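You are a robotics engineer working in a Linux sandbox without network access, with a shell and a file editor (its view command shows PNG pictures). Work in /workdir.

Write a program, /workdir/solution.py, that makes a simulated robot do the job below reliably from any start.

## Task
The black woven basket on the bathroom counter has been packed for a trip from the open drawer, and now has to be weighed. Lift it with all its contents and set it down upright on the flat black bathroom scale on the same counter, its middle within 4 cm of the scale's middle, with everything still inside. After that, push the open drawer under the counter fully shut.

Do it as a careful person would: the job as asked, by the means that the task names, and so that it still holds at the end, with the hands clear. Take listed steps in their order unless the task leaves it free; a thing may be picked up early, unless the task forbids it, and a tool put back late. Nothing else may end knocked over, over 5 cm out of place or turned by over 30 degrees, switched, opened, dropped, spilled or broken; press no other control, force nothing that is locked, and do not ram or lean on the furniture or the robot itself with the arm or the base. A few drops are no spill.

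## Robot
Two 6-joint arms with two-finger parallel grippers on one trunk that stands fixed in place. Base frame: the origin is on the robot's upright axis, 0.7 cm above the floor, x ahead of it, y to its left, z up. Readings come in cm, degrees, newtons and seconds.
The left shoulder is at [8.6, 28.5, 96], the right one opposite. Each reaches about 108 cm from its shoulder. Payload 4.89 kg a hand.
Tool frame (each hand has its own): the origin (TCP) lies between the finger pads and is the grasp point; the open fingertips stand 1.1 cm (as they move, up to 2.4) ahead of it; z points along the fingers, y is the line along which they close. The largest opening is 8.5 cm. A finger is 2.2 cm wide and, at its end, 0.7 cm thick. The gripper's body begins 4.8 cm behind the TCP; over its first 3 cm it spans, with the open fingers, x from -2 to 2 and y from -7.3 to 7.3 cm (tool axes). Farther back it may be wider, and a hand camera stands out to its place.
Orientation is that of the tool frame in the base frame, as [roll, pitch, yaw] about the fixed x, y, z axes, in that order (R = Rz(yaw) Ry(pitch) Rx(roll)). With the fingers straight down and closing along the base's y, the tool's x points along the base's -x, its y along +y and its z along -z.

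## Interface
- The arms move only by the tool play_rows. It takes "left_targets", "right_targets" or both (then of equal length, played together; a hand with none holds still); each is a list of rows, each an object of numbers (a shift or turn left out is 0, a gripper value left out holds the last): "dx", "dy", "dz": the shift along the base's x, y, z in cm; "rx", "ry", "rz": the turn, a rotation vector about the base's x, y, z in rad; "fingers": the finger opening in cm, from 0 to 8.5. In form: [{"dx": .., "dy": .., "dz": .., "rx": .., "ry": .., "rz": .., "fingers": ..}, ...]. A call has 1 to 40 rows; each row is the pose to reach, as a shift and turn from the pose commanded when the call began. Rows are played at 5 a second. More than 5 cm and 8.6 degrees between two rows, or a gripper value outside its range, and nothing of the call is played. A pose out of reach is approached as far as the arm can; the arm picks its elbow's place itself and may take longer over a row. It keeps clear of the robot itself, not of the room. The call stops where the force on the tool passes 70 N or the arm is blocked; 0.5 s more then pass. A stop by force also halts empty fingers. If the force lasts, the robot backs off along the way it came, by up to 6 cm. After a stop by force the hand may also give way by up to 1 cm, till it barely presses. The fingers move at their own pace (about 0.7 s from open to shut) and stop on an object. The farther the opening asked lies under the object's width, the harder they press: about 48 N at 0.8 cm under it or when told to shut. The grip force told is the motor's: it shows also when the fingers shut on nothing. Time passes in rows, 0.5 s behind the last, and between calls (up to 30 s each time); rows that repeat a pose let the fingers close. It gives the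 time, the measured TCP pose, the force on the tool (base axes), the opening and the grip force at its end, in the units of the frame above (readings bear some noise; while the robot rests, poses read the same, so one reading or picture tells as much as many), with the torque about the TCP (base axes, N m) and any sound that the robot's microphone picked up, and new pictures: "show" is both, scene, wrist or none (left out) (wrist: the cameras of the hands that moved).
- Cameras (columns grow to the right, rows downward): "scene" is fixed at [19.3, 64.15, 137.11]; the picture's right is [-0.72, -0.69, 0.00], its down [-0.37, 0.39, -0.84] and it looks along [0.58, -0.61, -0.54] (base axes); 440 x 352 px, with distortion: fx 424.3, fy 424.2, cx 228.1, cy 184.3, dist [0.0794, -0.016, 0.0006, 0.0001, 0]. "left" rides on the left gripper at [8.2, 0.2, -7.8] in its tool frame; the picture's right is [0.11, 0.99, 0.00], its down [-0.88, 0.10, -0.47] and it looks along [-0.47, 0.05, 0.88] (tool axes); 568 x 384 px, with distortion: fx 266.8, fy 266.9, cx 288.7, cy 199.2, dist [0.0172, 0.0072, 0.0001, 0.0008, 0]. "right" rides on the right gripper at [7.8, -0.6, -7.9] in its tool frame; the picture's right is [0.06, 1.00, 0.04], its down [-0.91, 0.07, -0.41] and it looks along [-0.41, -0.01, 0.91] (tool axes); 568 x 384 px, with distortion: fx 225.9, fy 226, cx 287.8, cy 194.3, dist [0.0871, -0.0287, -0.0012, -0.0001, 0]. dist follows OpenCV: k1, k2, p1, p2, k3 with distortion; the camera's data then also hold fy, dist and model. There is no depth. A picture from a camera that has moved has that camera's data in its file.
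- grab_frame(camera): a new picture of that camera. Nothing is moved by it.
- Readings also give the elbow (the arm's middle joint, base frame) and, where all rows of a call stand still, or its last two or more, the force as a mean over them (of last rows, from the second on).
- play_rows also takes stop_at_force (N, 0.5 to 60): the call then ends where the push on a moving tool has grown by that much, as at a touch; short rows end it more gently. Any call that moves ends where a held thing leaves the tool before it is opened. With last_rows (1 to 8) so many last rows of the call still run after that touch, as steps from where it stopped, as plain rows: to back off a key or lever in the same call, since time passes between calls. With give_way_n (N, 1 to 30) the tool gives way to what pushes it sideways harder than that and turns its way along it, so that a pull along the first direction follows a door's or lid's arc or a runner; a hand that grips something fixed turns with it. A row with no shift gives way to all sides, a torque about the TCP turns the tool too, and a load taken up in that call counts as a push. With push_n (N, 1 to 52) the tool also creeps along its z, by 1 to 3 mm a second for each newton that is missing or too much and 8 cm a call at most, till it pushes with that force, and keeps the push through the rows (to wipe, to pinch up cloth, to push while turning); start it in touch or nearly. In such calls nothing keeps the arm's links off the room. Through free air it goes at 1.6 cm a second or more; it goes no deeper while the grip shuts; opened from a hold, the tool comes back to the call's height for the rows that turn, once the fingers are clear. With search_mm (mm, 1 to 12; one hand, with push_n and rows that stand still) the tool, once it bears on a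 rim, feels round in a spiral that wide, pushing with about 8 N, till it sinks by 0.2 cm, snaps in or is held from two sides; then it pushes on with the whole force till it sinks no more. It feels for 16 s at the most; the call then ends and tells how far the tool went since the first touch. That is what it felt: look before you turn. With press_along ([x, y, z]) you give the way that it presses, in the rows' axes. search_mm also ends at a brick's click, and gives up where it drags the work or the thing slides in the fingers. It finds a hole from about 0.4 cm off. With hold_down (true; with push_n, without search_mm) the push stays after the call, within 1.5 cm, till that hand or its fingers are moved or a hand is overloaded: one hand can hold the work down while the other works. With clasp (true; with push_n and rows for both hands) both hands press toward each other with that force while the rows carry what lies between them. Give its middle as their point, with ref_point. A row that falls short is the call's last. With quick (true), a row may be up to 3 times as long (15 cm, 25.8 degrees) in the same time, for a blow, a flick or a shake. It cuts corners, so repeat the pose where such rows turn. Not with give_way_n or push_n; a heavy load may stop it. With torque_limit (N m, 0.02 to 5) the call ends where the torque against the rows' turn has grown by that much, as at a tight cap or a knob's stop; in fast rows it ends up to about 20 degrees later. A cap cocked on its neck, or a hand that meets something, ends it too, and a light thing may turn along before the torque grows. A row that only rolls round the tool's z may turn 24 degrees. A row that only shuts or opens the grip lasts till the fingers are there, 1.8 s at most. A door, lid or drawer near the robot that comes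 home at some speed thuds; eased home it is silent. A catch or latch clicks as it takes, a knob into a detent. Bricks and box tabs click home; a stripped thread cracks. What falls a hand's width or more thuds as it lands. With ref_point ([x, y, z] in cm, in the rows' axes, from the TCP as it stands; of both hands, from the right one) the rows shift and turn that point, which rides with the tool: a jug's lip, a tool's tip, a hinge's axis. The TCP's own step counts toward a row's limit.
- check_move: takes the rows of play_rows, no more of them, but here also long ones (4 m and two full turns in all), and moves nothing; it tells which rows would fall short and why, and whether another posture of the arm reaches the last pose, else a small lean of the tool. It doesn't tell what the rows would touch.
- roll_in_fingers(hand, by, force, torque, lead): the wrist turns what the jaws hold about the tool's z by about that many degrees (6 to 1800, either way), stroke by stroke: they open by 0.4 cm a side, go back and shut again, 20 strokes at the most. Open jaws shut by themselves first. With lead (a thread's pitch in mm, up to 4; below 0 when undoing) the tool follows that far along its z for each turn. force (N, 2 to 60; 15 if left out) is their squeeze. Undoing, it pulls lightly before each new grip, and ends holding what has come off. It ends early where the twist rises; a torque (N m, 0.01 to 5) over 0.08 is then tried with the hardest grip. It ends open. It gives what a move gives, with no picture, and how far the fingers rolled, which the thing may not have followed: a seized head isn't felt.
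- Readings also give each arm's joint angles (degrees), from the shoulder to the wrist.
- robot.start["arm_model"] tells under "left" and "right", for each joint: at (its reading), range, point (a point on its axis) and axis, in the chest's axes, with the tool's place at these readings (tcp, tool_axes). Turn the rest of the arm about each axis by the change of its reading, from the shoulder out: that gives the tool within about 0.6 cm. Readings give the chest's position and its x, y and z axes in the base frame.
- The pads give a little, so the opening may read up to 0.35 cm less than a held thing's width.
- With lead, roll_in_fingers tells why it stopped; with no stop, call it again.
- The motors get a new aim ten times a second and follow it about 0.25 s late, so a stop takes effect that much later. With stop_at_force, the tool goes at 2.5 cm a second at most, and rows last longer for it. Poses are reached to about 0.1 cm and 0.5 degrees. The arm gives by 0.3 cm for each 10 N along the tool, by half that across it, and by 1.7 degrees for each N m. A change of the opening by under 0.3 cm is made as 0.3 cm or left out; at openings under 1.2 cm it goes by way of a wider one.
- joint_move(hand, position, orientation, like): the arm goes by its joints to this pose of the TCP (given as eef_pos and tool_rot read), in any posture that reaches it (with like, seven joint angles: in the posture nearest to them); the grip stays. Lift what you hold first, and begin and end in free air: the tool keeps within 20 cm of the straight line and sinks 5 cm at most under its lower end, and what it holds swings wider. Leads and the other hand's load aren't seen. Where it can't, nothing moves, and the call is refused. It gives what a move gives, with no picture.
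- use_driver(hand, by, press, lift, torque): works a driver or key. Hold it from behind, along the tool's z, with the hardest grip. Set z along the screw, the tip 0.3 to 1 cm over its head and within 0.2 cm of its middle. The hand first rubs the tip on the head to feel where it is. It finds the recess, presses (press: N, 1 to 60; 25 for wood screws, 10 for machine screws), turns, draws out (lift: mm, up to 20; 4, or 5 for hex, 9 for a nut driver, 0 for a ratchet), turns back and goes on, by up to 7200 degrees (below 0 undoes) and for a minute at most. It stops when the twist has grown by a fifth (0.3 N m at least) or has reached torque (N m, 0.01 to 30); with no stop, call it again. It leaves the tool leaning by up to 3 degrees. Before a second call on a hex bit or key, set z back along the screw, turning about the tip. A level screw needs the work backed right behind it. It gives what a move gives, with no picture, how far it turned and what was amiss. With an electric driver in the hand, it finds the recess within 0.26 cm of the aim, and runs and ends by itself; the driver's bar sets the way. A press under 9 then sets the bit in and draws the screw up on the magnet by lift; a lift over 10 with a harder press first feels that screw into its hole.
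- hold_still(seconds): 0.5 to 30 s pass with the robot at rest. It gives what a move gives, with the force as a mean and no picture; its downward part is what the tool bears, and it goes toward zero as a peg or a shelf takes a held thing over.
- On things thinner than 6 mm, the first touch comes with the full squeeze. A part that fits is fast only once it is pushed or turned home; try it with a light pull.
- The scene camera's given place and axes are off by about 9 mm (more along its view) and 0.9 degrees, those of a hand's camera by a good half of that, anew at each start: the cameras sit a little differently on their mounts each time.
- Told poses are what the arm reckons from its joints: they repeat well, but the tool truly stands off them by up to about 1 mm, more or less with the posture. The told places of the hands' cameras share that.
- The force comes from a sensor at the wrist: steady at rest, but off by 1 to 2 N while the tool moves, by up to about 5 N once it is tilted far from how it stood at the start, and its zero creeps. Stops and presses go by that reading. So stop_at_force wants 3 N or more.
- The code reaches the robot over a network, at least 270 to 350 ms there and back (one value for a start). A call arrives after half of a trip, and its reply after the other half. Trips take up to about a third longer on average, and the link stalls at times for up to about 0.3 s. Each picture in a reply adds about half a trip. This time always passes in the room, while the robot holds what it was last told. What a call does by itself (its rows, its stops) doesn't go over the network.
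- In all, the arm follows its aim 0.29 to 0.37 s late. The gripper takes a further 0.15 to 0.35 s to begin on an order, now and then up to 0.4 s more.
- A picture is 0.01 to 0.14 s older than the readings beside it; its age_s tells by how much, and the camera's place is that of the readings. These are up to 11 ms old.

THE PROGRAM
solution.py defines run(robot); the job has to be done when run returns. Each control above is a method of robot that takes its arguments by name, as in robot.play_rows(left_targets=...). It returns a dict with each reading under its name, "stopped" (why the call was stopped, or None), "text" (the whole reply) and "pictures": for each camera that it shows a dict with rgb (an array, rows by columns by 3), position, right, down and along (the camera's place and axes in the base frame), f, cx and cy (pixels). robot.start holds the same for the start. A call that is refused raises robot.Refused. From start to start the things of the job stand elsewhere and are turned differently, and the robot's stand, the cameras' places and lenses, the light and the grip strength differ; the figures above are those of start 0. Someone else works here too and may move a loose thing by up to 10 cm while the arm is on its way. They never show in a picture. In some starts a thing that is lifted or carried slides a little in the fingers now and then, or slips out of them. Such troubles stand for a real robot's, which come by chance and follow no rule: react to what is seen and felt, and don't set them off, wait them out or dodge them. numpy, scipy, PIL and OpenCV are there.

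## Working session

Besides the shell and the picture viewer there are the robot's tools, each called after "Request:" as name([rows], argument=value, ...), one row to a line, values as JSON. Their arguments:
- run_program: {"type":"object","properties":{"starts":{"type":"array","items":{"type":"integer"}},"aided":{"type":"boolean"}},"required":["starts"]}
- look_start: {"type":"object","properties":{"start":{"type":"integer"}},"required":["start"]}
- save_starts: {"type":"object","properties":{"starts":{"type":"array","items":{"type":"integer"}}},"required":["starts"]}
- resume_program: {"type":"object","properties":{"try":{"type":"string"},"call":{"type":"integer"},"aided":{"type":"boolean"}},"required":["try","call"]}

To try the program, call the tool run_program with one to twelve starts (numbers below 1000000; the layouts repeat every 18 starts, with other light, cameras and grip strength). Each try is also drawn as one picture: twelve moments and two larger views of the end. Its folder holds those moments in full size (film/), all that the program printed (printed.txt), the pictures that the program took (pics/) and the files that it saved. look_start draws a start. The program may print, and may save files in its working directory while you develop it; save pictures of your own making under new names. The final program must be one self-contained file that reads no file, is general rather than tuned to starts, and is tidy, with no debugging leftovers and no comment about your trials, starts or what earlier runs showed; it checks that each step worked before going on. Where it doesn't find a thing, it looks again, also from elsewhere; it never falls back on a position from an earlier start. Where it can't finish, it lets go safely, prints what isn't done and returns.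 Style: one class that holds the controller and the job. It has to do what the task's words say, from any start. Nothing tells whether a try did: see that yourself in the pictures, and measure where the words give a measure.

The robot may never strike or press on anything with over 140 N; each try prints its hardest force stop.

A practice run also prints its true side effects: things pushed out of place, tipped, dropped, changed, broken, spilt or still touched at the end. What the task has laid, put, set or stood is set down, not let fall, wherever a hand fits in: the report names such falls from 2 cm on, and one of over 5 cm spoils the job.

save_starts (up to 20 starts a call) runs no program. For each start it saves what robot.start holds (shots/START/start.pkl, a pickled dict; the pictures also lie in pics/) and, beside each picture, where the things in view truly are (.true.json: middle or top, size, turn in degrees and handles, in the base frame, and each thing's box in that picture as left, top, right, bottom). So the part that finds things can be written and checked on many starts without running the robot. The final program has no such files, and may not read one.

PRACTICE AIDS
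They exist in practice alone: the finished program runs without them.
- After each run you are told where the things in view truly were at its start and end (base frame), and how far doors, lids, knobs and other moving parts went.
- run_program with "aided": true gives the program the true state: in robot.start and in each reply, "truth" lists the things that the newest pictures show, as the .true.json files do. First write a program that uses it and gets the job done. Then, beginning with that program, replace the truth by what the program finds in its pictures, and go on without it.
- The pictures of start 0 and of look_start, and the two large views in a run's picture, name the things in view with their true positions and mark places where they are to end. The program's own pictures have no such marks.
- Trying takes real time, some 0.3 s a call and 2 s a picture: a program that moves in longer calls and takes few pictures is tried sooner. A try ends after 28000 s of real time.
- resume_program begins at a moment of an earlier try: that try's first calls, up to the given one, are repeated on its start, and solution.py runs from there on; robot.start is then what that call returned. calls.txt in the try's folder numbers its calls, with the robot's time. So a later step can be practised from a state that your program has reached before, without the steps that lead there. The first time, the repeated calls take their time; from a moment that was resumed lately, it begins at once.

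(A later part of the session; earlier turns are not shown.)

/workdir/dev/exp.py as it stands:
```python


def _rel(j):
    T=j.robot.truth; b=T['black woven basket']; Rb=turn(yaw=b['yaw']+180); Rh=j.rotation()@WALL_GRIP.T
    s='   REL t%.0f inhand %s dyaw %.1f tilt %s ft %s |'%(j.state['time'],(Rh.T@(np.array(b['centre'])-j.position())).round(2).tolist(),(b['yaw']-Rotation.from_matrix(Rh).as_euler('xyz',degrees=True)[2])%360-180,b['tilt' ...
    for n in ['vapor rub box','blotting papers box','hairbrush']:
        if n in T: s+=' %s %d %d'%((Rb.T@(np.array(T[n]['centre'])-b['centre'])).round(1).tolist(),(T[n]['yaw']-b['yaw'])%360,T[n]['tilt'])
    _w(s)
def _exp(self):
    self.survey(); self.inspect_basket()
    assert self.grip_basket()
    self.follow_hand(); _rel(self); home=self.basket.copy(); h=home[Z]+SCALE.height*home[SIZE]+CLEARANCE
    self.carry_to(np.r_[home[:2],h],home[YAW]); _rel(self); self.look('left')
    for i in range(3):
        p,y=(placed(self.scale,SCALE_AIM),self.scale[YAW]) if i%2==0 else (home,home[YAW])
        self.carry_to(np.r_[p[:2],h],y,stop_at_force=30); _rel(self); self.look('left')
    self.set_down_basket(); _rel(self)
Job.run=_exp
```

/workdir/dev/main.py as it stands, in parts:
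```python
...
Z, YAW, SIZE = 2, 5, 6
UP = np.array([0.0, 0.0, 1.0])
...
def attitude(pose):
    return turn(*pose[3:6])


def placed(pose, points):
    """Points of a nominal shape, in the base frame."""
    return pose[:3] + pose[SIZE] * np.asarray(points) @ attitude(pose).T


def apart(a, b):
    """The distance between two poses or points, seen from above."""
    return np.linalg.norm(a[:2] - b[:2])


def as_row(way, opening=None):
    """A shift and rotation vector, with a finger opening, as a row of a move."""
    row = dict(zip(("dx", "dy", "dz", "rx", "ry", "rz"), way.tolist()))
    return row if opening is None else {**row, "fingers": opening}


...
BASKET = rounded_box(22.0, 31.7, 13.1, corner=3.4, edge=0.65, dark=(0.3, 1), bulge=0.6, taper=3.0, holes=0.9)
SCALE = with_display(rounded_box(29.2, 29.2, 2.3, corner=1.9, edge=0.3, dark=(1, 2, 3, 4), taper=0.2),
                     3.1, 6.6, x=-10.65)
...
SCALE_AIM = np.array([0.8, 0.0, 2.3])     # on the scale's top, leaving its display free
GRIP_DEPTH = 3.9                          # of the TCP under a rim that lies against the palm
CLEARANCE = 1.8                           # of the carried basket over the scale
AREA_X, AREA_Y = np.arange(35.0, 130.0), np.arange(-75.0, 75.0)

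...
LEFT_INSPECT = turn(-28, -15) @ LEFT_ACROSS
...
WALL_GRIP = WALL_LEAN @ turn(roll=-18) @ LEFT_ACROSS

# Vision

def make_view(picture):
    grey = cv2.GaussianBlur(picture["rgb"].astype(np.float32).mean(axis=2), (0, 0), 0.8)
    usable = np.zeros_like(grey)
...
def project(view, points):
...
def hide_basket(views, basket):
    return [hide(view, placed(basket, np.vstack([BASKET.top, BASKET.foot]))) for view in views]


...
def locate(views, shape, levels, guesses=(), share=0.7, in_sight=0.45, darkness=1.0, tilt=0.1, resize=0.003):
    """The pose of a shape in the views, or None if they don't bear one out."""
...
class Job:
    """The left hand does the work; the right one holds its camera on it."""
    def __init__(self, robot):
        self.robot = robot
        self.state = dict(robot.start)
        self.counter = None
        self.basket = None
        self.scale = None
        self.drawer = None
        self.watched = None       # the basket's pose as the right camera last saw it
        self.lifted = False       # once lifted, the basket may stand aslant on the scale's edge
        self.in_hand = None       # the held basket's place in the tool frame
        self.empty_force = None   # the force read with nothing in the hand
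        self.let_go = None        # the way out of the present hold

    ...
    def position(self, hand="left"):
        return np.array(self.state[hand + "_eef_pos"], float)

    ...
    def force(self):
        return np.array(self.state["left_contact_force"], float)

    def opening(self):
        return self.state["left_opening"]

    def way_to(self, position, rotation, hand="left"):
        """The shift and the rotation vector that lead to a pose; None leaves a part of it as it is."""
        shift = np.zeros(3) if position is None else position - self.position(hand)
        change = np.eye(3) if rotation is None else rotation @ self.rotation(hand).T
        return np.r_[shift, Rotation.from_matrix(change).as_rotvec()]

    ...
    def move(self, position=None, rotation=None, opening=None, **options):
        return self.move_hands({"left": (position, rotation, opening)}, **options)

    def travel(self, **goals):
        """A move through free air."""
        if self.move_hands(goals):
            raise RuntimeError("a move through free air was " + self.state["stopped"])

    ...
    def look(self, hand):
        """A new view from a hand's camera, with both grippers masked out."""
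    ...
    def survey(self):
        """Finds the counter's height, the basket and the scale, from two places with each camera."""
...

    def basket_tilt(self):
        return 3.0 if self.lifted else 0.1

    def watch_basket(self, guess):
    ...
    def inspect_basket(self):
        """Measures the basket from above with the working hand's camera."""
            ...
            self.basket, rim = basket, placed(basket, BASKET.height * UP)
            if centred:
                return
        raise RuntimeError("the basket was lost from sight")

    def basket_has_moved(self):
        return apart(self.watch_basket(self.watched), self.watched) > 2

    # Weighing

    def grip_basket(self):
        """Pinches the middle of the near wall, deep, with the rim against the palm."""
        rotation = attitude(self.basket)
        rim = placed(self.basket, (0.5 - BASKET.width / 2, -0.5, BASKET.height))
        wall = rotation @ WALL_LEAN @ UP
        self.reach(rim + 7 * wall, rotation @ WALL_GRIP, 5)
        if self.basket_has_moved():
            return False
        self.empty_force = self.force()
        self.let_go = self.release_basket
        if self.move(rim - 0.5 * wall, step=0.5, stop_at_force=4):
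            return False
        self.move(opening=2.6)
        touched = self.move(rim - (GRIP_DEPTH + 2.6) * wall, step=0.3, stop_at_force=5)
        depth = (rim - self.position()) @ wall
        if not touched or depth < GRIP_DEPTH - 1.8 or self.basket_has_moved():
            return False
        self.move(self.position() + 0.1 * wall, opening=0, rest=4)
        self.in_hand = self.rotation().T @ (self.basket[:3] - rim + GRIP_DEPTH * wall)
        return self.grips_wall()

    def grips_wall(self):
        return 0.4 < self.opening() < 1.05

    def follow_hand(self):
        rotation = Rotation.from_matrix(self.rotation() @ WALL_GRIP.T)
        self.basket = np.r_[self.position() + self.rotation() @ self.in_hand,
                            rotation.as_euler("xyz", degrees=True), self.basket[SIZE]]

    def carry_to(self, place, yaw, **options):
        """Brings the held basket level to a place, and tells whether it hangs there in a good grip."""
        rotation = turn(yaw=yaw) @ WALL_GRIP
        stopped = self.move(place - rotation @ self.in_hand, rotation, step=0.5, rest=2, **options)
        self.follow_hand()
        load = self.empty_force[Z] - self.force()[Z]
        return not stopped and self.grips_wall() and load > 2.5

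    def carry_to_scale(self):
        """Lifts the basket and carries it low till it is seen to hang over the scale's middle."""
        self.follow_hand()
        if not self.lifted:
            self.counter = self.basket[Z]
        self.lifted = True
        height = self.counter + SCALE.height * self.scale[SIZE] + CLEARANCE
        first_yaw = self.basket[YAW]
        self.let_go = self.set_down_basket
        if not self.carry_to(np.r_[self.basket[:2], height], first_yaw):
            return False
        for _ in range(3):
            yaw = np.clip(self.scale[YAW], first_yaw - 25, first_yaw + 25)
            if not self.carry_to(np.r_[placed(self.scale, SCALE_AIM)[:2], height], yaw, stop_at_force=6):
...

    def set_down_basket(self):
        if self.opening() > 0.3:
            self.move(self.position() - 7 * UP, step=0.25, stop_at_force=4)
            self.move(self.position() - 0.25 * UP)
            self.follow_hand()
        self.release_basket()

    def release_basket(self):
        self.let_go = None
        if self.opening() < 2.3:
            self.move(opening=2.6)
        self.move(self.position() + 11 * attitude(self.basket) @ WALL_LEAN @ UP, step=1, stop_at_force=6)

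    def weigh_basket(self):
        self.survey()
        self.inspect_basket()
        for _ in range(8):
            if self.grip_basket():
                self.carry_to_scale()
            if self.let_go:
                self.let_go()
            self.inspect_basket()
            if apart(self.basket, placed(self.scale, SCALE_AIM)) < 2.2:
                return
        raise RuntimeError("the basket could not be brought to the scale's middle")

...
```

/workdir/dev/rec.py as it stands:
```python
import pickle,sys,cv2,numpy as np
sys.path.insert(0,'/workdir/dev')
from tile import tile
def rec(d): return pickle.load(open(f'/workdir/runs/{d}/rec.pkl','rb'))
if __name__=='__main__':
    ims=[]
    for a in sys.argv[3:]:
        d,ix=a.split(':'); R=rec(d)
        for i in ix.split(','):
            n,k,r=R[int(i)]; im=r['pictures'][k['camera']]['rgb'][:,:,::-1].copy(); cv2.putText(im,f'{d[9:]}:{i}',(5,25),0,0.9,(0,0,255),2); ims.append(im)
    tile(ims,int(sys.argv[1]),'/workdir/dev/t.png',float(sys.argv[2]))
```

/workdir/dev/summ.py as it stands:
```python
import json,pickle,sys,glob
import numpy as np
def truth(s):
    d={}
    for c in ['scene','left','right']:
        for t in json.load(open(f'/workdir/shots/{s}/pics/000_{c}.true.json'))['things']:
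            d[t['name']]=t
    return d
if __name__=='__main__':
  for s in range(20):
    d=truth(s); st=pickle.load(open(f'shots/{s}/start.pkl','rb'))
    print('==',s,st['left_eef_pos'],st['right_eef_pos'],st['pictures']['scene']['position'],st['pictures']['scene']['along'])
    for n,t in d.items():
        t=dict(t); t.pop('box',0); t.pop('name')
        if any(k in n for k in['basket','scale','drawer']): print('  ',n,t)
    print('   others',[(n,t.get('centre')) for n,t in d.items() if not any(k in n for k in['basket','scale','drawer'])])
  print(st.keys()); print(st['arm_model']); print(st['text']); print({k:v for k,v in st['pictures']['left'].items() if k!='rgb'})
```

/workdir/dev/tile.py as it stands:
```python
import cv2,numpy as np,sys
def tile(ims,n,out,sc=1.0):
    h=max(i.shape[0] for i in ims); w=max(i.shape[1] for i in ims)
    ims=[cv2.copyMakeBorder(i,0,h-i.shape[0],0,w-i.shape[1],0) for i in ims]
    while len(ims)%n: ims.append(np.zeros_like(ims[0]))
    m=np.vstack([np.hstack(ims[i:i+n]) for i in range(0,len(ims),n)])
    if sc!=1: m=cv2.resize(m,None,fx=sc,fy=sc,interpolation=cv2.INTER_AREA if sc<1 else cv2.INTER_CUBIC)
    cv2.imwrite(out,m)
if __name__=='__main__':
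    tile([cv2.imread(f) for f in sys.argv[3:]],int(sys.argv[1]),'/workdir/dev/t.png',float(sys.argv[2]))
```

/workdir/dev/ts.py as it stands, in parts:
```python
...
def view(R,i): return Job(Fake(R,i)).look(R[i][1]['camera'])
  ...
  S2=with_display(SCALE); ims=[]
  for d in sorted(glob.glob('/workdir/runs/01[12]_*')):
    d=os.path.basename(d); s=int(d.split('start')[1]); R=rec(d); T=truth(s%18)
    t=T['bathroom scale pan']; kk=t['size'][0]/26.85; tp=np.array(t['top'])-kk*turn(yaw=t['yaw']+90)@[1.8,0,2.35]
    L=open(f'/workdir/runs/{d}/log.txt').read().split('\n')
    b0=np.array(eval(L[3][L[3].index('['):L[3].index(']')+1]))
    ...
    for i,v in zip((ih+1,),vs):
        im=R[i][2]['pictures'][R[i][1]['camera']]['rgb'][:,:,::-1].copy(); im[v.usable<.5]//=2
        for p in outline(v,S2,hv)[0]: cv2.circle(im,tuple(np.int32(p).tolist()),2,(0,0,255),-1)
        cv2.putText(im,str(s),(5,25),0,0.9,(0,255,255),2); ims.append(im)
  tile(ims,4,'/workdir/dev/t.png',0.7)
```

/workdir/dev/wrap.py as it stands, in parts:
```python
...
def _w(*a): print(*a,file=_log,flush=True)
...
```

```bash
cd /workdir/dev && cat > corr.py <<'EOF'
from ts import *
ims=[]
for d in sorted(glob.glob('/workdir/runs/01[12]_*'))+['/workdir/runs/015_start124']:
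    d=os.path.basename(d); s=int(d.split('start')[1]); R=rec(d)
    L=open(f'/workdir/runs/{d}/log.txt').read().split('\n')
    b,sc=[np.array(eval(l[l.index('['):l.index(']')+1])) for l in L[3:5]]
    y,x=np.meshgrid(np.arange(sc[1]+22,sc[1]-73,-0.3),np.arange(b[0]+38,b[0]-17,-0.3)); P=np.stack([x,y,x*0+b[2]],-1)
    v=view(R,7); im=cv2.remap(R[7][2]['pictures']['right']['rgb'][:,:,::-1].copy(),project(v,P).astype(np.float32),None,1)
    pts=np.vstack([placed(p,BASKET.foot) for p in (b,sc+[0.8,0,0,0,0,0,0])])
    uv=np.c_[(y[0,0]-pts[:,1])/.3,(x[0,0]-pts[:,0])/.3].astype(np.int32)
    cv2.polylines(im,[cv2.convexHull(uv)],True,(0,0,255),1); cv2.putText(im,str(s),(3,175),0,0.6,(0,255,255),2); ims.append(cv2.resize(im,(316,184)))
tile(ims,4,'/workdir/dev/t.png',1.0)
EOF
python3 corr.py
```

```text
(no output)
```

View /workdir/dev/t.png

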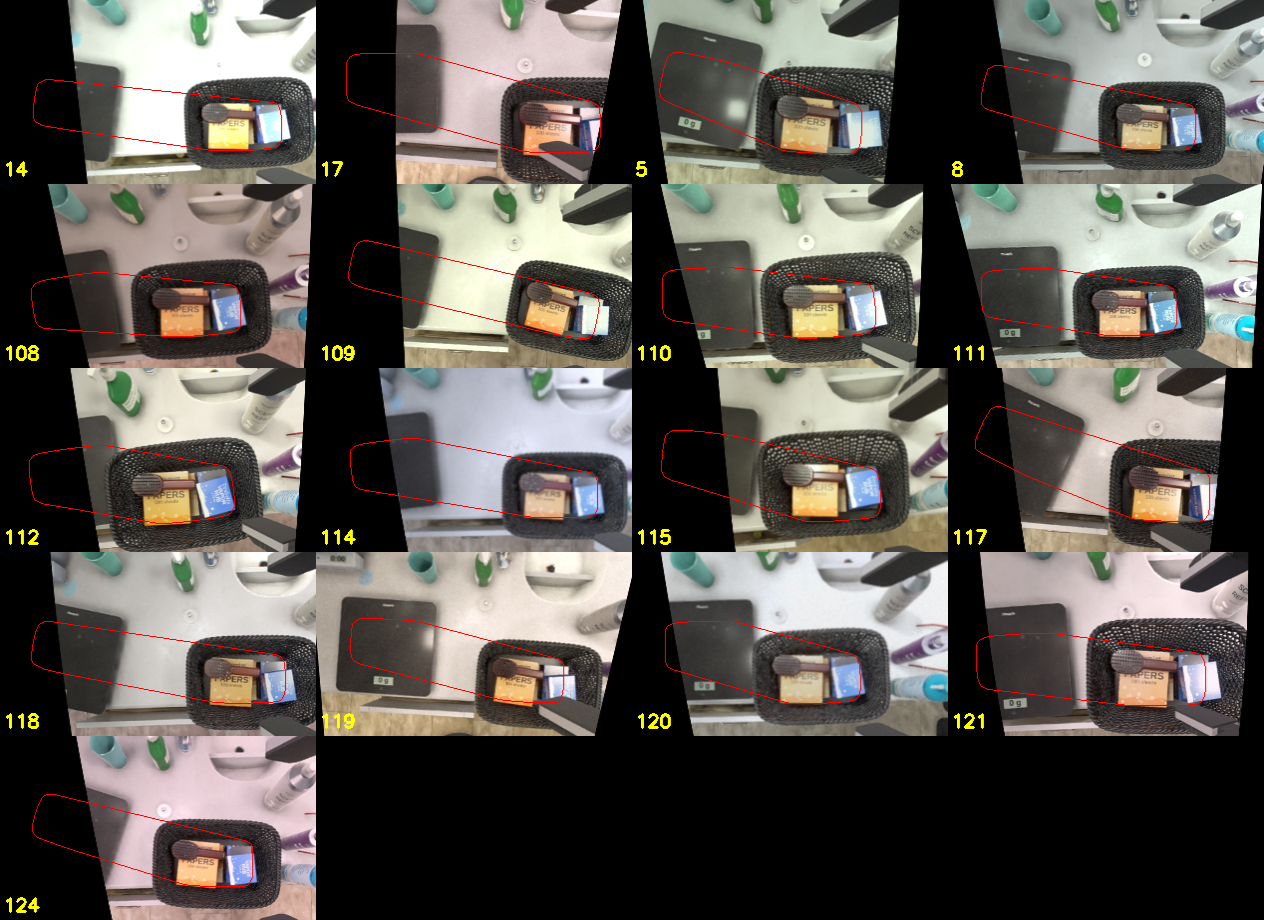

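```bash
cd /workdir/dev && cp main.py main_v2.py && python3 - <<'EOF'
s=open('main.py').read()
def rep(a,b):
    global s
    assert s.count(a)==1,(s.count(a),a)
    s=s.replace(a,b)
rep('''CLEARANCE = 1.8                           # of the carried basket over the scale
''','''CLEARANCES = (1.0, 1.0, 1.3, 1.3, 1.6, 1.6, 2.0, 2.0, 2.0)    # under the carried basket, try by try
''')
rep('''

# Vision
''','''

def beside_scale(scale, points):
    """How far points lie outside the scale's edge, seen from above."""
    return np.abs((points - scale[:3]) @ attitude(scale))[..., :2].max(axis=-1) - scale[SIZE] * SCALE.width / 2


def riding(basket, scale, level):
    """The basket as low as it can pass over a level with the scale on it, one end raised at its edge."""
    gaps = beside_scale(scale, placed(basket, BASKET.foot))
    ground = level + (SCALE.height * scale[SIZE] + 0.1) * np.clip((6 - gaps) / 3, 0, 1)
    rolls = np.linspace(-5, 5, 41)
    heights = np.max(ground - np.outer(np.tan(np.radians(rolls)), basket[SIZE] * BASKET.foot[:, 1]), axis=1)
    best = np.argmin(heights + 0.015 * rolls ** 2)
    return np.r_[basket[:2], heights[best], rolls[best], 0, basket[YAW:]]


# Vision
''')
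rep('''        self.lifted = False       # once lifted, the basket may stand aslant on the scale's edge
''','')
rep('''    def basket_tilt(self):
        return 3.0 if self.lifted else 0.1
''','''    def clear_of_scale(self):
        return beside_scale(self.scale, placed(self.basket, BASKET.foot)).min() > 1

    def basket_tilt(self):
        """How unsure it is that the basket stands level: it may lean on the scale's edge."""
        return 0.1 if self.clear_of_scale() or beside_scale(self.scale, self.basket[:3]) < -4 else 4.0
''')
rep('''    # Weighing
''','''    def inspect_scale(self):
        """Measures the scale anew by what shows of it beside the basket."""
        for offset in ((-20, 20, 36), (-26, 8, 40), (-14, 32, 40)):
            self.travel(left=(self.scale[:3] + offset, LEFT_INSPECT, None))
            views = hide_basket([self.look("left"), self.look("right")], self.basket)
            scale = locate(views, SCALE, [self.scale[[Z, SIZE]]], [self.scale], share=0.55, in_sight=0.2)
            if scale is not None:
                self.scale = scale
                return
        raise RuntimeError("the scale was lost from sight")

    # Weighing
''')
a=s.index("    def grips_wall("); b=s.index("    def set_down_basket(")
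s=s[:a]+'''    def follow_hand(self):
        rotation = Rotation.from_matrix(self.rotation() @ WALL_GRIP.T)
        self.basket = np.r_[self.position() + self.rotation() @ self.in_hand,
                            rotation.as_euler("xyz", degrees=True), self.basket[SIZE]]

    def hand_for(self, basket):
        rotation = attitude(basket) @ WALL_GRIP
        return basket[:3] - rotation @ self.in_hand, rotation

    def carry_to_scale(self, clearance):
        """Lifts the basket and carries it low, so that it can't fall far; any touch ends the way early."""
        self.follow_hand()
        if self.clear_of_scale():
            self.counter = self.basket[Z]
        goal = self.basket.copy()
        goal[:2] = placed(self.scale, SCALE_AIM)[:2]
        goal[YAW] += np.clip(self.scale[YAW] - goal[YAW], -25, 25)
        stations = np.linspace(self.basket, goal, int(np.clip(2 * apart(self.basket, goal), 12, 39)))
        way = [self.hand_for(riding(station, self.scale, self.counter + clearance)) for station in stations]
        self.let_go = self.set_down_basket
        stopped = self.move(*way[0], step=0.2)
        if not stopped and self.opening() < 1.3 and self.empty_force[Z] - self.force()[Z] > 2.5:
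            rows = [as_row(self.way_to(*pose)) for pose in way[1:] + way[-1:]]
            self.state.update(self.robot.play_rows(left_targets=rows, stop_at_force=4))

'''+s[b:]
rep("        return self.grips_wall()\n","        return 0.4 < self.opening() < 1.05\n")
a=s.index("    def set_down_basket("); b=s.index("    def release_basket(")
s=s[:a]+'''    def set_down_basket(self):
        if self.opening() > 0.3:
            self.move(self.position() - 7 * UP, step=0.25, stop_at_force=4)
            self.move(self.position() - 0.25 * UP)
        self.follow_hand()
        self.release_basket()

'''+s[b:]
a=s.index("        for _ in range(8):"); b=s.index('        raise RuntimeError("the basket could not be brought')
s=s[:a]+'''        for clearance in CLEARANCES:
            if self.grip_basket():
                self.carry_to_scale(clearance)
            if self.let_go:
                self.let_go()
            self.inspect_basket()
            self.inspect_scale()
            if apart(self.basket, placed(self.scale, SCALE_AIM)) < 2.2:
                return
'''+s[b:]
open('main.py','w').write(s)
EOF
cat > nodrawer.py <<'EOF'
Job.run=_run0
Job.shut_drawer=lambda self:None
_sd=Job.set_down_basket
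def _sd2(self): _rel(self); _sd(self); _rel(self)
Job.set_down_basket=_sd2
EOF
(cat main.py wrap.py; echo "_run0=Job.run"; cat exp.py nodrawer.py) > ../solution.py
python3 - <<'EOF'
import sys; sys.path.insert(0,'/workdir/dev')
from main import *
np.set_printoptions(precision=2,suppress=True)
sc=np.array([80,20,0,0,0,-10,1.]); 
print([riding(p,sc,0)[1:4].round(1).tolist() for p in np.linspace([72,-20,0,0,0,0,1],[80.8,20,0,0,0,-10,1],27)])
EOF
```

```text
[[-20.0, 0.0, 0.0], [-18.5, 0.0, 0.0], [-16.9, 0.0, 0.0], [-15.4, 0.0, 0.0], [-13.8, 0.0, 0.0], [-12.3, 0.1, 0.2], [-10.8, 0.7, 3.2], [-9.2, 1.4, 5.0], [-7.7, 1.5, 5.0], [-6.2, 1.7, 5.0], [-4.6, 1.9, 4.2], [-3.1, 2.1, 3.2], [-1.5, 2.2, 2.5], [0.0, 2.4, 1.2], [1.5, 2.4, 0.5], [3.1, 2.4, 0.0], [4.6, 2.4, 0.0], [6.2, 2.4, 0.0], [7.7, 2.4, 0.0], [9.2, 2.4, 0.0], [10.8, 2.4, 0.0], [12.3, 2.4, 0.0], [13.8, 2.4, 0.0], [15.4, 2.4, 0.0], [16.9, 2.4, 0.0], [18.5, 2.4, 0.0], [20.0, 2.4, 0.0]]
```

Request:
run_program(starts=[119,112,120,117], aided=true)

```text
start 119: the program ran to its end; ended at 74 s after 29 calls; force stops 0; side effects: none; picture: runs/022_start119/film.png
truly, at the start (base frame, cm): black woven basket middle [68.4, -27.0, 81.3], turned 176.0 degrees; bathroom scale pan top [79.6, 14.2, 77.3], turned -93.0 degrees; top far right counter drawer middle [71.3, 6.2, 56.5], slid to 9.21 (shut 0.0, open 35.0); hairbrush middle [71.5, -22.7, 84.4], turned 80.0 degrees; blotting papers box middle [68.6, -22.4, 81.5], turned -98.0 degrees; vapor rub box middle [66.9, -33.0, 84.3], turned -176.0 degrees; heat patches box middle [68.7, -23.3, 77.8], turned -94.0 degrees; cotton balls box middle [68.0, -33.1, 78.7], turned 176.0 degrees; room spray can middle [63.3, -47.4, 86.0], turned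 -98.0 degrees; bathroom scale middle [77.9, 14.3, 76.2], turned -93.0 degrees; body mist can middle [71.9, -48.0, 85.1], turned -113.0 degrees; scent refill can middle [84.8, -45.2, 85.6], turned -108.0 degrees; basin stopper middle [90.8, -14.7, 76.3], turned -148.0 degrees; soap dispenser pump middle [98.6, -13.9, 89.6], slid to -0.0 (shut 0.0, open 1.2)
truly, at the end (base frame, cm): black woven basket middle [78.7, 14.3, 83.5], turned 176.0 degrees; top far right counter drawer middle [71.3, 6.2, 56.5], slid to 9.21 (shut 0.0, open 35.0); soap dispenser pump middle [98.6, -13.9, 89.6], slid to -0.0 (shut 0.0, open 1.2); vapor rub box middle [77.2, 8.3, 86.5], turned -176.0 degrees; hairbrush middle [81.7, 18.6, 86.6], turned 80.0 degrees; blotting papers box middle [78.8, 18.9, 83.7], turned -98.0 degrees; heat patches box middle [78.9, 17.9, 80.0], turned -94.0 degrees; cotton balls box middle [78.3, 8.2, 80.9], turned 176.0 degrees; room spray can middle [63.3, -47.4, 86.0], turned -98.0 degrees; basin stopper middle [90.8, -14.7, 76.3], turned -148.0 degrees; soap dispenser middle [99.5, -13.8, 81.4], turned 3.0 degrees; bathroom scale middle [77.9, 14.3, 76.2], turned -93.0 degrees
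truly, parts that move: top far right counter drawer slides from 0 (shut) to 350 (open) mm: 92.1 at the start, 92.1 to 92.1 on the way, 92.1 at the end; soap dispenser pump slides from 0 (shut) to 12 (open) mm: -0 at the start, -0 to -0 on the way, -0 at the end; left arm of the red reading glasses turns from 0 (shut) to 80 (open) degrees: 0 at the start, 0 to 0 on the way, 0 at the end; right arm of the red reading glasses turns from 0 (shut) to 80 (open) degrees: 0 at the start, 0 to 0 on the way, 0 at the end; pin tin lid turns from 0 (shut) to 110 (open) degrees: -0 at the start, -0 to -0 on the way, -0 at the end
The basket stands on the scale and the drawer is shut.

start 112: the program ran to its end; ended at 107 s after 48 calls; force stops 0; side effects: none; picture: runs/022_start112/film.png
truly, at the start (base frame, cm): black woven basket middle [73.9, -8.2, 92.1], turned -173.0 degrees; bathroom scale pan top [81.3, 28.3, 87.6], turned -82.0 degrees; top far right counter drawer middle [72.5, 27.9, 64.3], slid to 10.32 (shut 0.0, open 39.2); blotting papers box middle [73.0, -3.1, 92.3], turned -87.0 degrees; vapor rub box middle [73.5, -15.1, 95.4], turned -165.0 degrees; hairbrush middle [76.3, -2.8, 95.5], turned 91.0 degrees; heat patches box middle [73.4, -4.1, 88.2], turned -83.0 degrees; cotton balls box middle [74.7, -15.0, 89.2], turned -173.0 degrees; room spray can middle [72.2, -32.9, 97.4], turned -90.0 degrees
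truly, at the end (base frame, cm): black woven basket middle [79.9, 27.9, 94.5], turned -173.0 degrees; top far right counter drawer middle [72.5, 27.9, 64.3], slid to 10.32 (shut 0.0, open 39.2); vapor rub box middle [79.5, 20.8, 97.9], turned -165.0 degrees; hairbrush middle [82.5, 32.9, 98.0], turned 90.0 degrees; blotting papers box middle [79.0, 33.0, 94.8], turned -87.0 degrees; soap dispenser pump middle [100.0, 9.2, 101.4], slid to -0.0 (shut 0.0, open 1.3); heat patches box middle [79.3, 32.0, 90.7], turned -83.0 degrees; room spray can middle [72.2, -32.9, 97.4], turned -90.0 degrees; cotton balls box middle [80.7, 21.0, 91.7], turned -173.0 degrees; body mist can middle [81.7, -32.1, 96.4], turned -105.0 degrees; scent refill can middle [95.7, -27.0, 96.9], turned -100.0 degrees; basin stopper middle [94.7, -0.7, 86.4], turned 172.0 degrees; bathroom scale middle [79.4, 28.0, 86.3], turned -82.0 degrees
truly, parts that move: top far right counter drawer slides from 0 (shut) to 392 (open) mm: 103.2 at the start, 103.2 to 103.2 on the way, 103.2 at the end; soap dispenser pump slides from 0 (shut) to 13 (open) mm: -0 at the start, -0 to -0 on the way, -0 at the end; left arm of the red reading glasses turns from 0 (shut) to 80 (open) degrees: 0 at the start, 0 to 0 on the way, 0 at the end; right arm of the red reading glasses turns from 0 (shut) to 80 (open) degrees: 0 at the start, 0 to 0 on the way, 0 at the end
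The basket stands on the scale and the drawer is shut.

start 120: the program ran to its end; ended at 112 s after 48 calls; force stops 0; side effects: none; picture: runs/022_start120/film.png
truly, at the start (base frame, cm): black woven basket middle [77.0, -13.9, 86.2], turned -178.0 degrees; bathroom scale pan top [87.2, 20.2, 81.9], turned -89.0 degrees; top far right counter drawer middle [78.6, 19.9, 59.9], slid to 9.75 (shut 0.0, open 37.0); vapor rub box middle [76.1, -20.4, 89.3], turned -170.0 degrees; room spray can middle [74.3, -37.3, 91.2], turned -94.0 degrees; blotting papers box middle [76.6, -9.1, 86.4], turned -92.0 degrees; hairbrush middle [79.7, -9.0, 89.4], turned 86.0 degrees; cotton balls box middle [77.2, -20.3, 83.5], turned -178.0 degrees; heat patches box middle [76.8, -10.0, 82.5], turned -88.0 degrees; body mist can middle [83.4, -37.2, 90.2], turned -109.0 degrees
truly, at the end (base frame, cm): black woven basket middle [86.3, 20.3, 88.5], turned -180.0 degrees; top far right counter drawer middle [78.6, 19.9, 59.9], slid to 9.75 (shut 0.0, open 37.0); vapor rub box middle [85.2, 13.8, 91.7], turned -171.0 degrees; hairbrush middle [89.2, 25.0, 91.8], turned 85.0 degrees; blotting papers box middle [86.1, 25.1, 88.7], turned -93.0 degrees; room spray can middle [74.3, -37.3, 91.2], turned -94.0 degrees; body mist can middle [83.4, -37.2, 90.2], turned -109.0 degrees; heat patches box middle [86.3, 24.2, 84.8], turned -89.0 degrees; scent refill can middle [96.8, -33.3, 90.7], turned -104.0 degrees; cotton balls box middle [86.4, 13.8, 85.8], turned -180.0 degrees; basin stopper middle [95.9, -1.6, 80.8], turned 173.0 degrees; soap dispenser pump middle [112.4, 1.2, 95.0], slid to -0.0 (shut 0.0, open 1.3); bathroom scale middle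 [85.5, 20.1, 80.7], turned -89.0 degrees
truly, parts that move: top far right counter drawer slides from 0 (shut) to 370 (open) mm: 97.5 at the start, 97.5 to 97.5 on the way, 97.5 at the end; left arm of the red reading glasses turns from 0 (shut) to 80 (open) degrees: 0 at the start, 0 to 0 on the way, 0 at the end; right arm of the red reading glasses turns from 0 (shut) to 80 (open) degrees: 0 at the start, 0 to 0 on the way, 0 at the end; soap dispenser pump slides from 0 (shut) to 13 (open) mm: -0 at the start, -0 to -0 on the way, -0 at the end
The basket stands on the scale and the drawer is shut.

start 117: the program ran to its end; ended at 78 s after 29 calls; force stops 0; side effects: none; picture: runs/022_start117/film.png
truly, at the start (base frame, cm): black woven basket middle [74.4, -29.6, 92.4], turned 178.0 degrees; bathroom scale pan top [90.0, 14.2, 87.8], turned -115.0 degrees; top far right counter drawer middle [79.7, 7.7, 64.2], slid to 10.47 (shut 0.0, open 39.8); hairbrush middle [77.8, -24.6, 95.9], turned 82.0 degrees; blotting papers box middle [74.4, -24.3, 92.7], turned -96.0 degrees; vapor rub box middle [72.9, -36.4, 95.8], turned -174.0 degrees; heat patches box middle [74.6, -25.4, 88.5], turned -92.0 degrees; cotton balls box middle [74.1, -36.5, 89.5], turned 178.0 degrees; room spray can middle [68.1, -52.8, 97.8], turned -100.0 degrees; body mist can middle [77.8, -53.9, 96.7], turned -115.0 degrees; basin stopper middle [94.3, -26.2, 86.7], turned -152.0 degrees
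truly, at the end (base frame, cm): black woven basket middle [89.8, 14.4, 94.9], turned 154.0 degrees; top far right counter drawer middle [79.7, 7.7, 64.2], slid to 10.47 (shut 0.0, open 39.8); soap dispenser pump middle [104.9, -16.3, 101.9], slid to -0.0 (shut 0.0, open 1.4); vapor rub box middle [85.7, 8.7, 98.3], turned 163.0 degrees; blotting papers box middle [91.9, 19.2, 95.2], turned -120.0 degrees; hairbrush middle [94.9, 17.6, 98.4], turned 59.0 degrees; heat patches box middle [91.6, 18.2, 91.0], turned -116.0 degrees; soap dispenser middle [105.7, -17.0, 92.5], turned -41.0 degrees; basin stopper middle [94.3, -26.2, 86.7], turned -152.0 degrees; cotton balls box middle [86.9, 8.1, 92.0], turned 155.0 degrees; bathroom scale middle [88.3, 15.0, 86.6], turned -115.0 degrees
truly, parts that move: top far right counter drawer slides from 0 (shut) to 398 (open) mm: 104.7 at the start, 104.7 to 104.7 on the way, 104.7 at the end; soap dispenser pump slides from 0 (shut) to 14 (open) mm: -0 at the start, -0 to -0 on the way, -0 at the end; left arm of the red reading glasses turns from 0 (shut) to 80 (open) degrees: 0 at the start, 0 to 0 on the way, 0 at the end; right arm of the red reading glasses turns from 0 (shut) to 80 (open) degrees: 0 at the start, 0 to 0 on the way, 0 at the end
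The basket stands on the scale and the drawer is shut.
```

```bash
cd /workdir && cat > dev/brief.sh <<'EOF'
for d in /workdir/runs/$1*; do echo $d; awk '/carry_to/{go=1} !go{next} /view_drawer/{exit} /REL|LOC/{print;next} /carry_to|set_down/{print substr($0,1,98), ($0~/stopped/)?"STOP":""}' $d/log.txt | sed 's/, /,/g'; done
EOF
bash dev/brief.sh 022_
```

```text
/workdir/runs/022_start112
18 carry_to_scale 33.4 [63.36,-10.17,95.61] [-0.6,-0.7,-7.9] [-0.09,0.81,0.06] 0.74 70.2 [73 
19 carry_to_scale 39.8 [65.44,2.05,98.48] [-0.9,0.4,-7.3] [-0.22,0.84,0.05] 0.82 70.7 [75.9,STOP
   REL t40 inhand [10.5,0.3,-3.9] dyaw -1.3 tilt 2 ft [-11.3,4.0] | [-1.3,-6.9,3.2] 8 2 [-0.3,5.2,0.3] 86 2 [2.9,5.0,3.6] 264 2
20 set_down_basket 41.4 [65.53,2.07,98.19] [-1.2,-0.3,-6.4] [0.05,0.72,0.08] 0.82 71.0 [76.0 STOP
21 set_down_basket 42.7 [65.5,2.03,98.15] [-0.8,-1.9,-1.1] [0.35,0.7,0.05] 0.82 70.9 [76.0, 
   REL t50 inhand [12.81,0.24,-15.39] dyaw -3.3 tilt 7 ft [-23.8,-6.0] | [-1.1,-7.4,2.5] 8 7 [-0.2,5.0,0.9] 86 7 [3.2,4.2,4.0] 263 7
  LOC basket 1 [74.8,5.28,88.05,7.88,3.73,5.28,1.06] sight 1.00 share 0.82 score 0.47 
  LOC basket 1 [75.38,4.27,87.08,5.94,0.01,4.43,1.06] sight 0.93 share 0.93 score 0.47 
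  LOC scale 2 [79.15,27.89,85.12,0.01,0.01,7.7,1.06] sight 0.43 share 0.84 score 0.15 
  LOC basket 1 [75.14,6.19,87.69,11.47,1.13,7.37,1.06] sight 0.78 share 0.94 score 0.44 
  LOC basket 1 [75.15,6.07,87.75,11.17,0.63,7.32,1.06] sight 0.71 share 0.95 score 0.43 
37 carry_to_scale 77.7 [65.18,2.61,98.2] [-0.6,-0.6,-8.0] [-0.06,0.8,0.07] 0.74 70.8 [75.4, 
38 carry_to_scale 88.4 [69.84,26.09,98.5] [-1.4,-0.8,-7.6] [-0.09,0.72,0.11] 0.74 70.9 [79.9 
   REL t88 inhand [10.22,0.54,-2.91] dyaw -0.7 tilt 1 ft [-10.2,4.3] | [-1.2,-7.1,3.2] 8 1 [-0.3,5.1,0.3] 86 1 [3.2,4.5,3.5] 263 1
39 set_down_basket 90.4 [69.77,26.08,97.61] [-0.5,-0.4,-5.3] [-0.27,0.75,0.08] 0.74 70.7 [79 STOP
40 set_down_basket 91.7 [69.78,26.16,97.52] [-1.2,-0.6,-1.2] [-0.47,0.63,0.09] 0.74 71.4 [79 
   REL t100 inhand [12.68,0.33,-13.59] dyaw -0.8 tilt 0 ft [-20.4,-6.5] | [-1.3,-7.0,3.4] 8 0 [-0.3,5.2,0.3] 86 0 [3.2,4.6,3.5] 263 0
  LOC basket 1 [79.6,28.82,88.45,0.0,-0.0,6.02,1.06] sight 1.00 share 0.72 score 0.42 
  LOC basket 1 [79.4,27.9,88.08,-0.0,0.0,7.8,1.06] sight 0.88 share 0.93 score 0.53 
  LOC scale 2 [79.19,28.65,86.34,0.01,0.01,8.74,1.06] sight 0.43 share 0.81 score 0.27 
/workdir/runs/022_start117
18 carry_to_scale 35.8 [64.35,-30.34,96.53] [0.2,-1.6,-6.9] [0.12,0.85,0.04] 0.8 59.4 [74.8,
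19 carry_to_scale 57.2 [79.92,17.7,99.04] [-0.7,-1.6,-8.2] [0.37,0.69,0.07] 0.8 59.8 [89.9, 
   REL t57 inhand [10.47,1.13,-3.0] dyaw -1.1 tilt 0 ft [-10.1,4.3] | [-1.2,-6.9,3.3] 9 1 [-0.3,5.2,0.2] 86 0 [3.0,5.2,3.5] 265 0
20 set_down_basket 59.4 [79.91,17.77,97.95] [0.6,-1.3,-5.5] [0.38,0.73,0.07] 0.8 59.6 [89.9,STOP
21 set_down_basket 60.7 [79.86,17.77,97.95] [0.8,-1.3,-1.0] [0.32,0.69,0.06] 0.8 59.9 [89.8,
   REL t70 inhand [12.91,1.18,-13.58] dyaw -1.1 tilt 0 ft [-20.6,-6.4] | [-1.2,-6.9,3.4] 9 0 [-0.2,5.2,0.3] 86 0 [3.2,5.1,3.5] 265 0
  LOC basket 1 [89.93,14.57,88.09,-0.0,-0.0,-25.07,1.07] sight 1.00 share 0.77 score 0.51 
  LOC basket 1 [90.4,13.59,87.57,0.0,0.01,-25.55,1.07] sight 0.90 share 0.91 score 0.50 
  LOC scale 2 [89.1,14.69,84.99,-0.0,-0.0,-21.69,1.07] sight 0.41 share 0.72 score 0.23 
/workdir/runs/022_start119
18 carry_to_scale 35.0 [59.1,-27.25,84.07] [0.8,0.0,-8.7] [-0.08,0.93,-0.01] 0.68 92.8 [68.2 
19 carry_to_scale 53.4 [69.49,14.0,86.98] [0.7,-1.0,-7.4] [0.09,0.96,-0.01] 0.68 92.8 [78.7,
   REL t53 inhand [9.13,0.67,-2.42] dyaw -1.0 tilt 2 ft [-8.8,4.3] | [-1.2,-6.0,2.9] 8 2 [-0.2,4.6,0.2] 86 2 [2.7,4.6,3.1] 264 2
20 set_down_basket 55.7 [69.5,13.98,85.91] [1.8,0.3,-5.0] [-0.06,0.93,-0.03] 0.68 93.0 [78.7 STOP
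21 set_down_basket 57.0 [69.5,14.02,85.91] [0.3,-1.0,-0.2] [-0.13,0.82,-0.06] 0.68 92.8 [78. 
   REL t65 inhand [11.59,0.78,-13.21] dyaw -1.0 tilt 0 ft [-19.1,-6.7] | [-1.1,-6.1,3.0] 8 0 [-0.2,4.6,0.2] 86 0 [2.7,4.5,3.1] 264 0
  LOC basket 1 [78.37,14.09,77.61,-0.0,0.0,-3.46,0.94] sight 1.00 share 0.68 score 0.42 
  LOC basket 1 [78.53,14.0,76.77,0.0,0.0,-3.34,0.94] sight 0.92 share 0.87 score 0.47 
  LOC scale 2 [77.65,14.27,75.33,0.0,0.0,-3.58,0.94] sight 0.44 share 0.90 score 0.43 
/workdir/runs/022_start120
18 carry_to_scale 35.2 [67.28,-14.71,89.77] [-0.5,-1.4,-8.5] [0.04,0.8,0.07] 0.86 19.6 [76.8 
19 carry_to_scale 37.6 [68.27,-12.18,90.65] [0.0,-0.8,-6.2] [0.03,0.32,0.13] 1.48 5.6 [77.5,STOP
   REL t38 inhand [9.16,0.6,-4.18] dyaw 2.4 tilt 5 ft [-11.4,3.8] | [-0.8,-6.4,3.3] 8 5 [-0.2,4.9,0.3] 86 5 [3.2,4.7,3.0] 264 5
20 set_down_basket 40.1 [68.24,-12.21,89.15] [-0.5,-1.3,-6.7] [-0.14,0.74,0.05] 0.86 19.0 [7 STOP
21 set_down_basket 41.4 [68.27,-12.24,89.15] [0.3,-1.8,-1.0] [-0.04,0.56,0.13] 0.86 19.2 [78 
   REL t50 inhand [12.11,-0.01,-13.55] dyaw -1.8 tilt 0 ft [-19.9,-6.8] | [-1.1,-6.5,3.1] 8 0 [-0.2,4.8,0.2] 86 0 [2.9,4.8,3.2] 264 0
  LOC basket 1 [76.89,-12.56,79.86,-0.01,-0.0,3.46,0.99] sight 1.00 share 0.91 score 0.47 
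  LOC basket 1 [77.71,-11.45,80.3,0.0,-0.0,1.42,0.99] sight 0.92 share 0.78 score 0.31 
  LOC scale 2 [85.63,20.25,79.68,-0.01,-0.0,1.05,0.99] sight 0.72 share 0.87 score 0.47 
  LOC basket 1 [76.92,-12.56,80.0,-0.01,-0.0,3.7,0.99] sight 0.88 share 0.90 score 0.42 
  LOC basket 1 [77.77,-12.18,79.06,-0.0,0.0,2.55,0.99] sight 0.69 share 0.93 score 0.34 
37 carry_to_scale 77.8 [68.31,-12.43,90.2] [-0.4,-1.2,-8.6] [0.02,0.8,0.08] 0.86 19.5 [77.9,
38 carry_to_scale 92.4 [76.75,19.59,92.27] [-0.8,-2.2,-8.2] [0.13,0.85,0.09] 0.9 20.4 [86.3,
   REL t92 inhand [9.54,0.38,-3.05] dyaw -0.3 tilt 1 ft [-9.9,3.8] | [-1.0,-6.5,3.1] 8 1 [-0.1,4.8,0.2] 86 1 [3.1,4.7,3.1] 264 1
39 set_down_basket 94.5 [76.83,19.6,91.26] [-0.5,-1.3,-5.7] [0.06,0.56,0.1] 0.86 20.5 [86.4,STOP
40 set_down_basket 95.8 [76.81,19.62,91.24] [0.7,-3.2,0.7] [0.09,0.61,0.05] 0.86 19.0 [86.4,
   REL t104 inhand [12.07,0.6,-13.27] dyaw -1.2 tilt 0 ft [-19.8,-6.6] | [-1.1,-6.5,3.2] 9 0 [-0.2,4.8,0.2] 87 0 [2.9,4.7,3.3] 265 0
  LOC basket 1 [85.26,17.31,83.39,0.0,0.0,-2.97,0.99] sight 1.00 share 0.73 score 0.44 
  LOC basket 1 [86.24,20.39,82.64,0.0,0.0,0.6,0.99] sight 0.92 share 0.81 score 0.45 
  LOC scale 2 [85.23,20.18,79.61,0.0,0.0,1.23,0.99] sight 0.52 share 0.92 score 0.54 
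```

```bash
cd /workdir/dev && cat > cyc.py <<'EOF'
def _cyc(self):
    global SCALE_AIM
    aim=SCALE_AIM; self.survey(); self.survey=lambda:None
    home=attitude(self.scale).T@(self.basket[:3]+(1,3,0)-self.scale[:3])/self.scale[SIZE]
    for i in range(7):
        SCALE_AIM=aim if i%2==0 else home
        self.weigh_basket(); _w('  LEG',i,self.robot.truth['bathroom scale']['centre'])
Job.run=_cyc
EOF
(cat main.py wrap.py; echo "_run0=Job.run"; cat exp.py nodrawer.py cyc.py) > ../solution.py
```

```text
(no output)
```

Request:
run_program(starts=[119,112], aided=true)

```text
start 119: the program crashed; ended at 384 s after 178 calls; force stops 0; side effects: none; picture: runs/023_start119/film.png
truly, at the start (base frame, cm): black woven basket middle [68.4, -27.0, 81.3], turned 176.0 degrees; bathroom scale pan top [79.6, 14.2, 77.3], turned -93.0 degrees; top far right counter drawer middle [71.3, 6.2, 56.5], slid to 9.21 (shut 0.0, open 35.0); hairbrush middle [71.5, -22.7, 84.4], turned 80.0 degrees; blotting papers box middle [68.6, -22.4, 81.5], turned -98.0 degrees; vapor rub box middle [66.9, -33.0, 84.3], turned -176.0 degrees; heat patches box middle [68.7, -23.3, 77.8], turned -94.0 degrees; cotton balls box middle [68.0, -33.1, 78.7], turned 176.0 degrees; room spray can middle [63.3, -47.4, 86.0], turned -98.0 degrees; bathroom scale middle [77.9, 14.3, 76.2], turned -93.0 degrees; body mist can middle [71.9, -48.0, 85.1], turned -113.0 degrees; scent refill can middle [84.8, -45.2, 85.6], turned -108.0 degrees; basin stopper middle [90.8, -14.7, 76.3], turned -148.0 degrees; soap dispenser pump middle [98.6, -13.9, 89.6], slid to -0.0 (shut 0.0, open 1.2)
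truly, at the end (base frame, cm): black woven basket middle [78.8, 14.4, 83.5], turned 176.0 degrees; top far right counter drawer middle [71.3, 6.2, 56.5], slid to 9.21 (shut 0.0, open 35.0); soap dispenser pump middle [98.6, -13.9, 89.6], slid to -0.0 (shut 0.0, open 1.2); vapor rub box middle [77.1, 8.4, 86.5], turned -176.0 degrees; hairbrush middle [81.7, 18.8, 86.6], turned 81.0 degrees; blotting papers box middle [78.8, 19.1, 83.7], turned -98.0 degrees; cotton balls box middle [78.3, 8.4, 80.9], turned 176.0 degrees; room spray can middle [63.3, -47.4, 86.0], turned -98.0 degrees; basin stopper middle [90.8, -14.7, 76.3], turned -148.0 degrees; heat patches box middle [79.0, 18.1, 80.0], turned -94.0 degrees; soap dispenser middle [99.5, -13.8, 81.4], turned 3.0 degrees
truly, parts that move: top far right counter drawer slides from 0 (shut) to 350 (open) mm: 92.1 at the start, 92.1 to 92.1 on the way, 92.1 at the end; soap dispenser pump slides from 0 (shut) to 12 (open) mm: -0 at the start, -0 to -0 on the way, -0 at the end; left arm of the red reading glasses turns from 0 (shut) to 80 (open) degrees: 0 at the start, 0 to 0 on the way, 0 at the end; right arm of the red reading glasses turns from 0 (shut) to 80 (open) degrees: 0 at the start, 0 to 0 on the way, 0 at the end; pin tin lid turns from 0 (shut) to 110 (open) degrees: -0 at the start, -0 to -0 on the way, -0 at the end
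Traceback (most recent call last):
  File "solution.py", line 670, in run
    try: Job(p).run()
         ~~~~~~~~~~^^
  File "solution.py", line 702, in _cyc
    self.weigh_basket(); _w('  LEG',i,self.robot.truth['bathroom scale']['centre'])
    ~~~~~~~~~~~~~~~~~^^
  File "solution.py", line 536, in weigh_basket
    raise RuntimeError("the basket could not be brought to the scale's middle")
RuntimeError: the basket could not be brought to the scale's middle

start 112: the program crashed; ended at 309 s after 149 calls; force stops 0; side effects: none; picture: runs/023_start112/film.png
truly, at the start (base frame, cm): black woven basket middle [73.9, -8.2, 92.1], turned -173.0 degrees; bathroom scale pan top [81.3, 28.3, 87.6], turned -82.0 degrees; top far right counter drawer middle [72.5, 27.9, 64.3], slid to 10.32 (shut 0.0, open 39.2); blotting papers box middle [73.0, -3.1, 92.3], turned -87.0 degrees; vapor rub box middle [73.5, -15.1, 95.4], turned -165.0 degrees; hairbrush middle [76.3, -2.8, 95.5], turned 91.0 degrees; heat patches box middle [73.4, -4.1, 88.2], turned -83.0 degrees; cotton balls box middle [74.7, -15.0, 89.2], turned -173.0 degrees; room spray can middle [72.2, -32.9, 97.4], turned -90.0 degrees
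truly, at the end (base frame, cm): black woven basket middle [79.9, 28.1, 94.5], turned -173.0 degrees; top far right counter drawer middle [72.5, 27.9, 64.3], slid to 10.32 (shut 0.0, open 39.2); vapor rub box middle [79.5, 21.2, 97.9], turned -165.0 degrees; hairbrush middle [82.3, 33.5, 98.0], turned 91.0 degrees; blotting papers box middle [79.0, 33.2, 94.8], turned -87.0 degrees; soap dispenser pump middle [100.0, 9.2, 101.4], slid to -0.0 (shut 0.0, open 1.3); room spray can middle [72.2, -32.9, 97.4], turned -90.0 degrees; heat patches box middle [79.3, 32.2, 90.7], turned -83.0 degrees; cotton balls box middle [80.7, 21.3, 91.7], turned -173.0 degrees; body mist can middle [81.7, -32.1, 96.4], turned -105.0 degrees; scent refill can middle [95.7, -27.0, 96.9], turned -100.0 degrees; basin stopper middle [94.7, -0.7, 86.4], turned 172.0 degrees
truly, parts that move: top far right counter drawer slides from 0 (shut) to 392 (open) mm: 103.2 at the start, 103.2 to 103.2 on the way, 103.2 at the end; soap dispenser pump slides from 0 (shut) to 13 (open) mm: -0 at the start, -0 to -0 on the way, -0 at the end; left arm of the red reading glasses turns from 0 (shut) to 80 (open) degrees: 0 at the start, 0 to 0 on the way, 0 at the end; right arm of the red reading glasses turns from 0 (shut) to 80 (open) degrees: 0 at the start, 0 to 0 on the way, 0 at the end
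Traceback (most recent call last):
  File "solution.py", line 670, in run
    try: Job(p).run()
         ~~~~~~~~~~^^
  File "solution.py", line 702, in _cyc
    self.weigh_basket(); _w('  LEG',i,self.robot.truth['bathroom scale']['centre'])
    ~~~~~~~~~~~~~~~~~^^
  File "solution.py", line 536, in weigh_basket
    raise RuntimeError("the basket could not be brought to the scale's middle")
RuntimeError: the basket could not be brought to the scale's middle
```

```bash
cd /workdir && for d in runs/023_*; do echo $d; cat $d/printed.txt | tail -3; awk '/carry_to/{c=$3" "$4 $5 $6" "$9" "$13" "$14 (($0~/stopped/)?" STOP":"")} /LEG|NONE/{print} /REL/{n++; if(n%2){split($0,a,"ft"); sub(/.*inhand/,"",a[1]); p=a[1]} else {split($0,b,"|"); print c,p,"|",b[2]}}' $d/log.txt | sed 's/, /,/g'; done
```

```text
runs/023_start112
  File "solution.py", line 536, in weigh_basket
    raise RuntimeError("the basket could not be brought to the scale's middle")
RuntimeError: the basket could not be brought to the scale's middle
49.7 [69.5,26.17,98.74] -7.3] 0.74 70.7  [10.29,0.56,-2.93] dyaw -0.6 tilt 2  |  [-1.3,-6.9,3.4] 8 0 [-0.3,5.2,0.3] 86 0 [3.0,5.1,3.5] 264 0
  LEG 0 [79.4,28.0,86.3]
runs/023_start119
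  File "solution.py", line 536, in weigh_basket
    raise RuntimeError("the basket could not be brought to the scale's middle")
RuntimeError: the basket could not be brought to the scale's middle
53.9 [69.56,13.91,86.77] -7.8] 0.68 92.2  [9.11,0.69,-2.21] dyaw -0.9 tilt 1  |  [-1.1,-6.1,3.0] 8 0 [-0.2,4.6,0.2] 86 0 [2.7,4.5,3.1] 264 0
  LEG 0 [77.9,14.3,76.2]
112.7 [59.15,-23.55,84.59] -8.2] 0.68 92.7  [9.08,0.65,-2.22] dyaw -0.8 tilt 2  |  [-1.2,-6.2,3.0] 8 0 [-0.2,4.6,0.2] 86 0 [2.7,4.5,3.1] 265 0
  LEG 1 [77.9,14.3,76.2]
173.5 [69.36,14.33,86.88] -7.5] 0.68 92.7  [9.16,0.67,-2.5] dyaw -0.4 tilt 2  |  [-1.3,-6.1,3.0] 8 0 [-0.3,4.6,0.2] 86 0 [2.6,4.6,3.1] 264 0
  LEG 2 [77.9,14.3,76.2]
```

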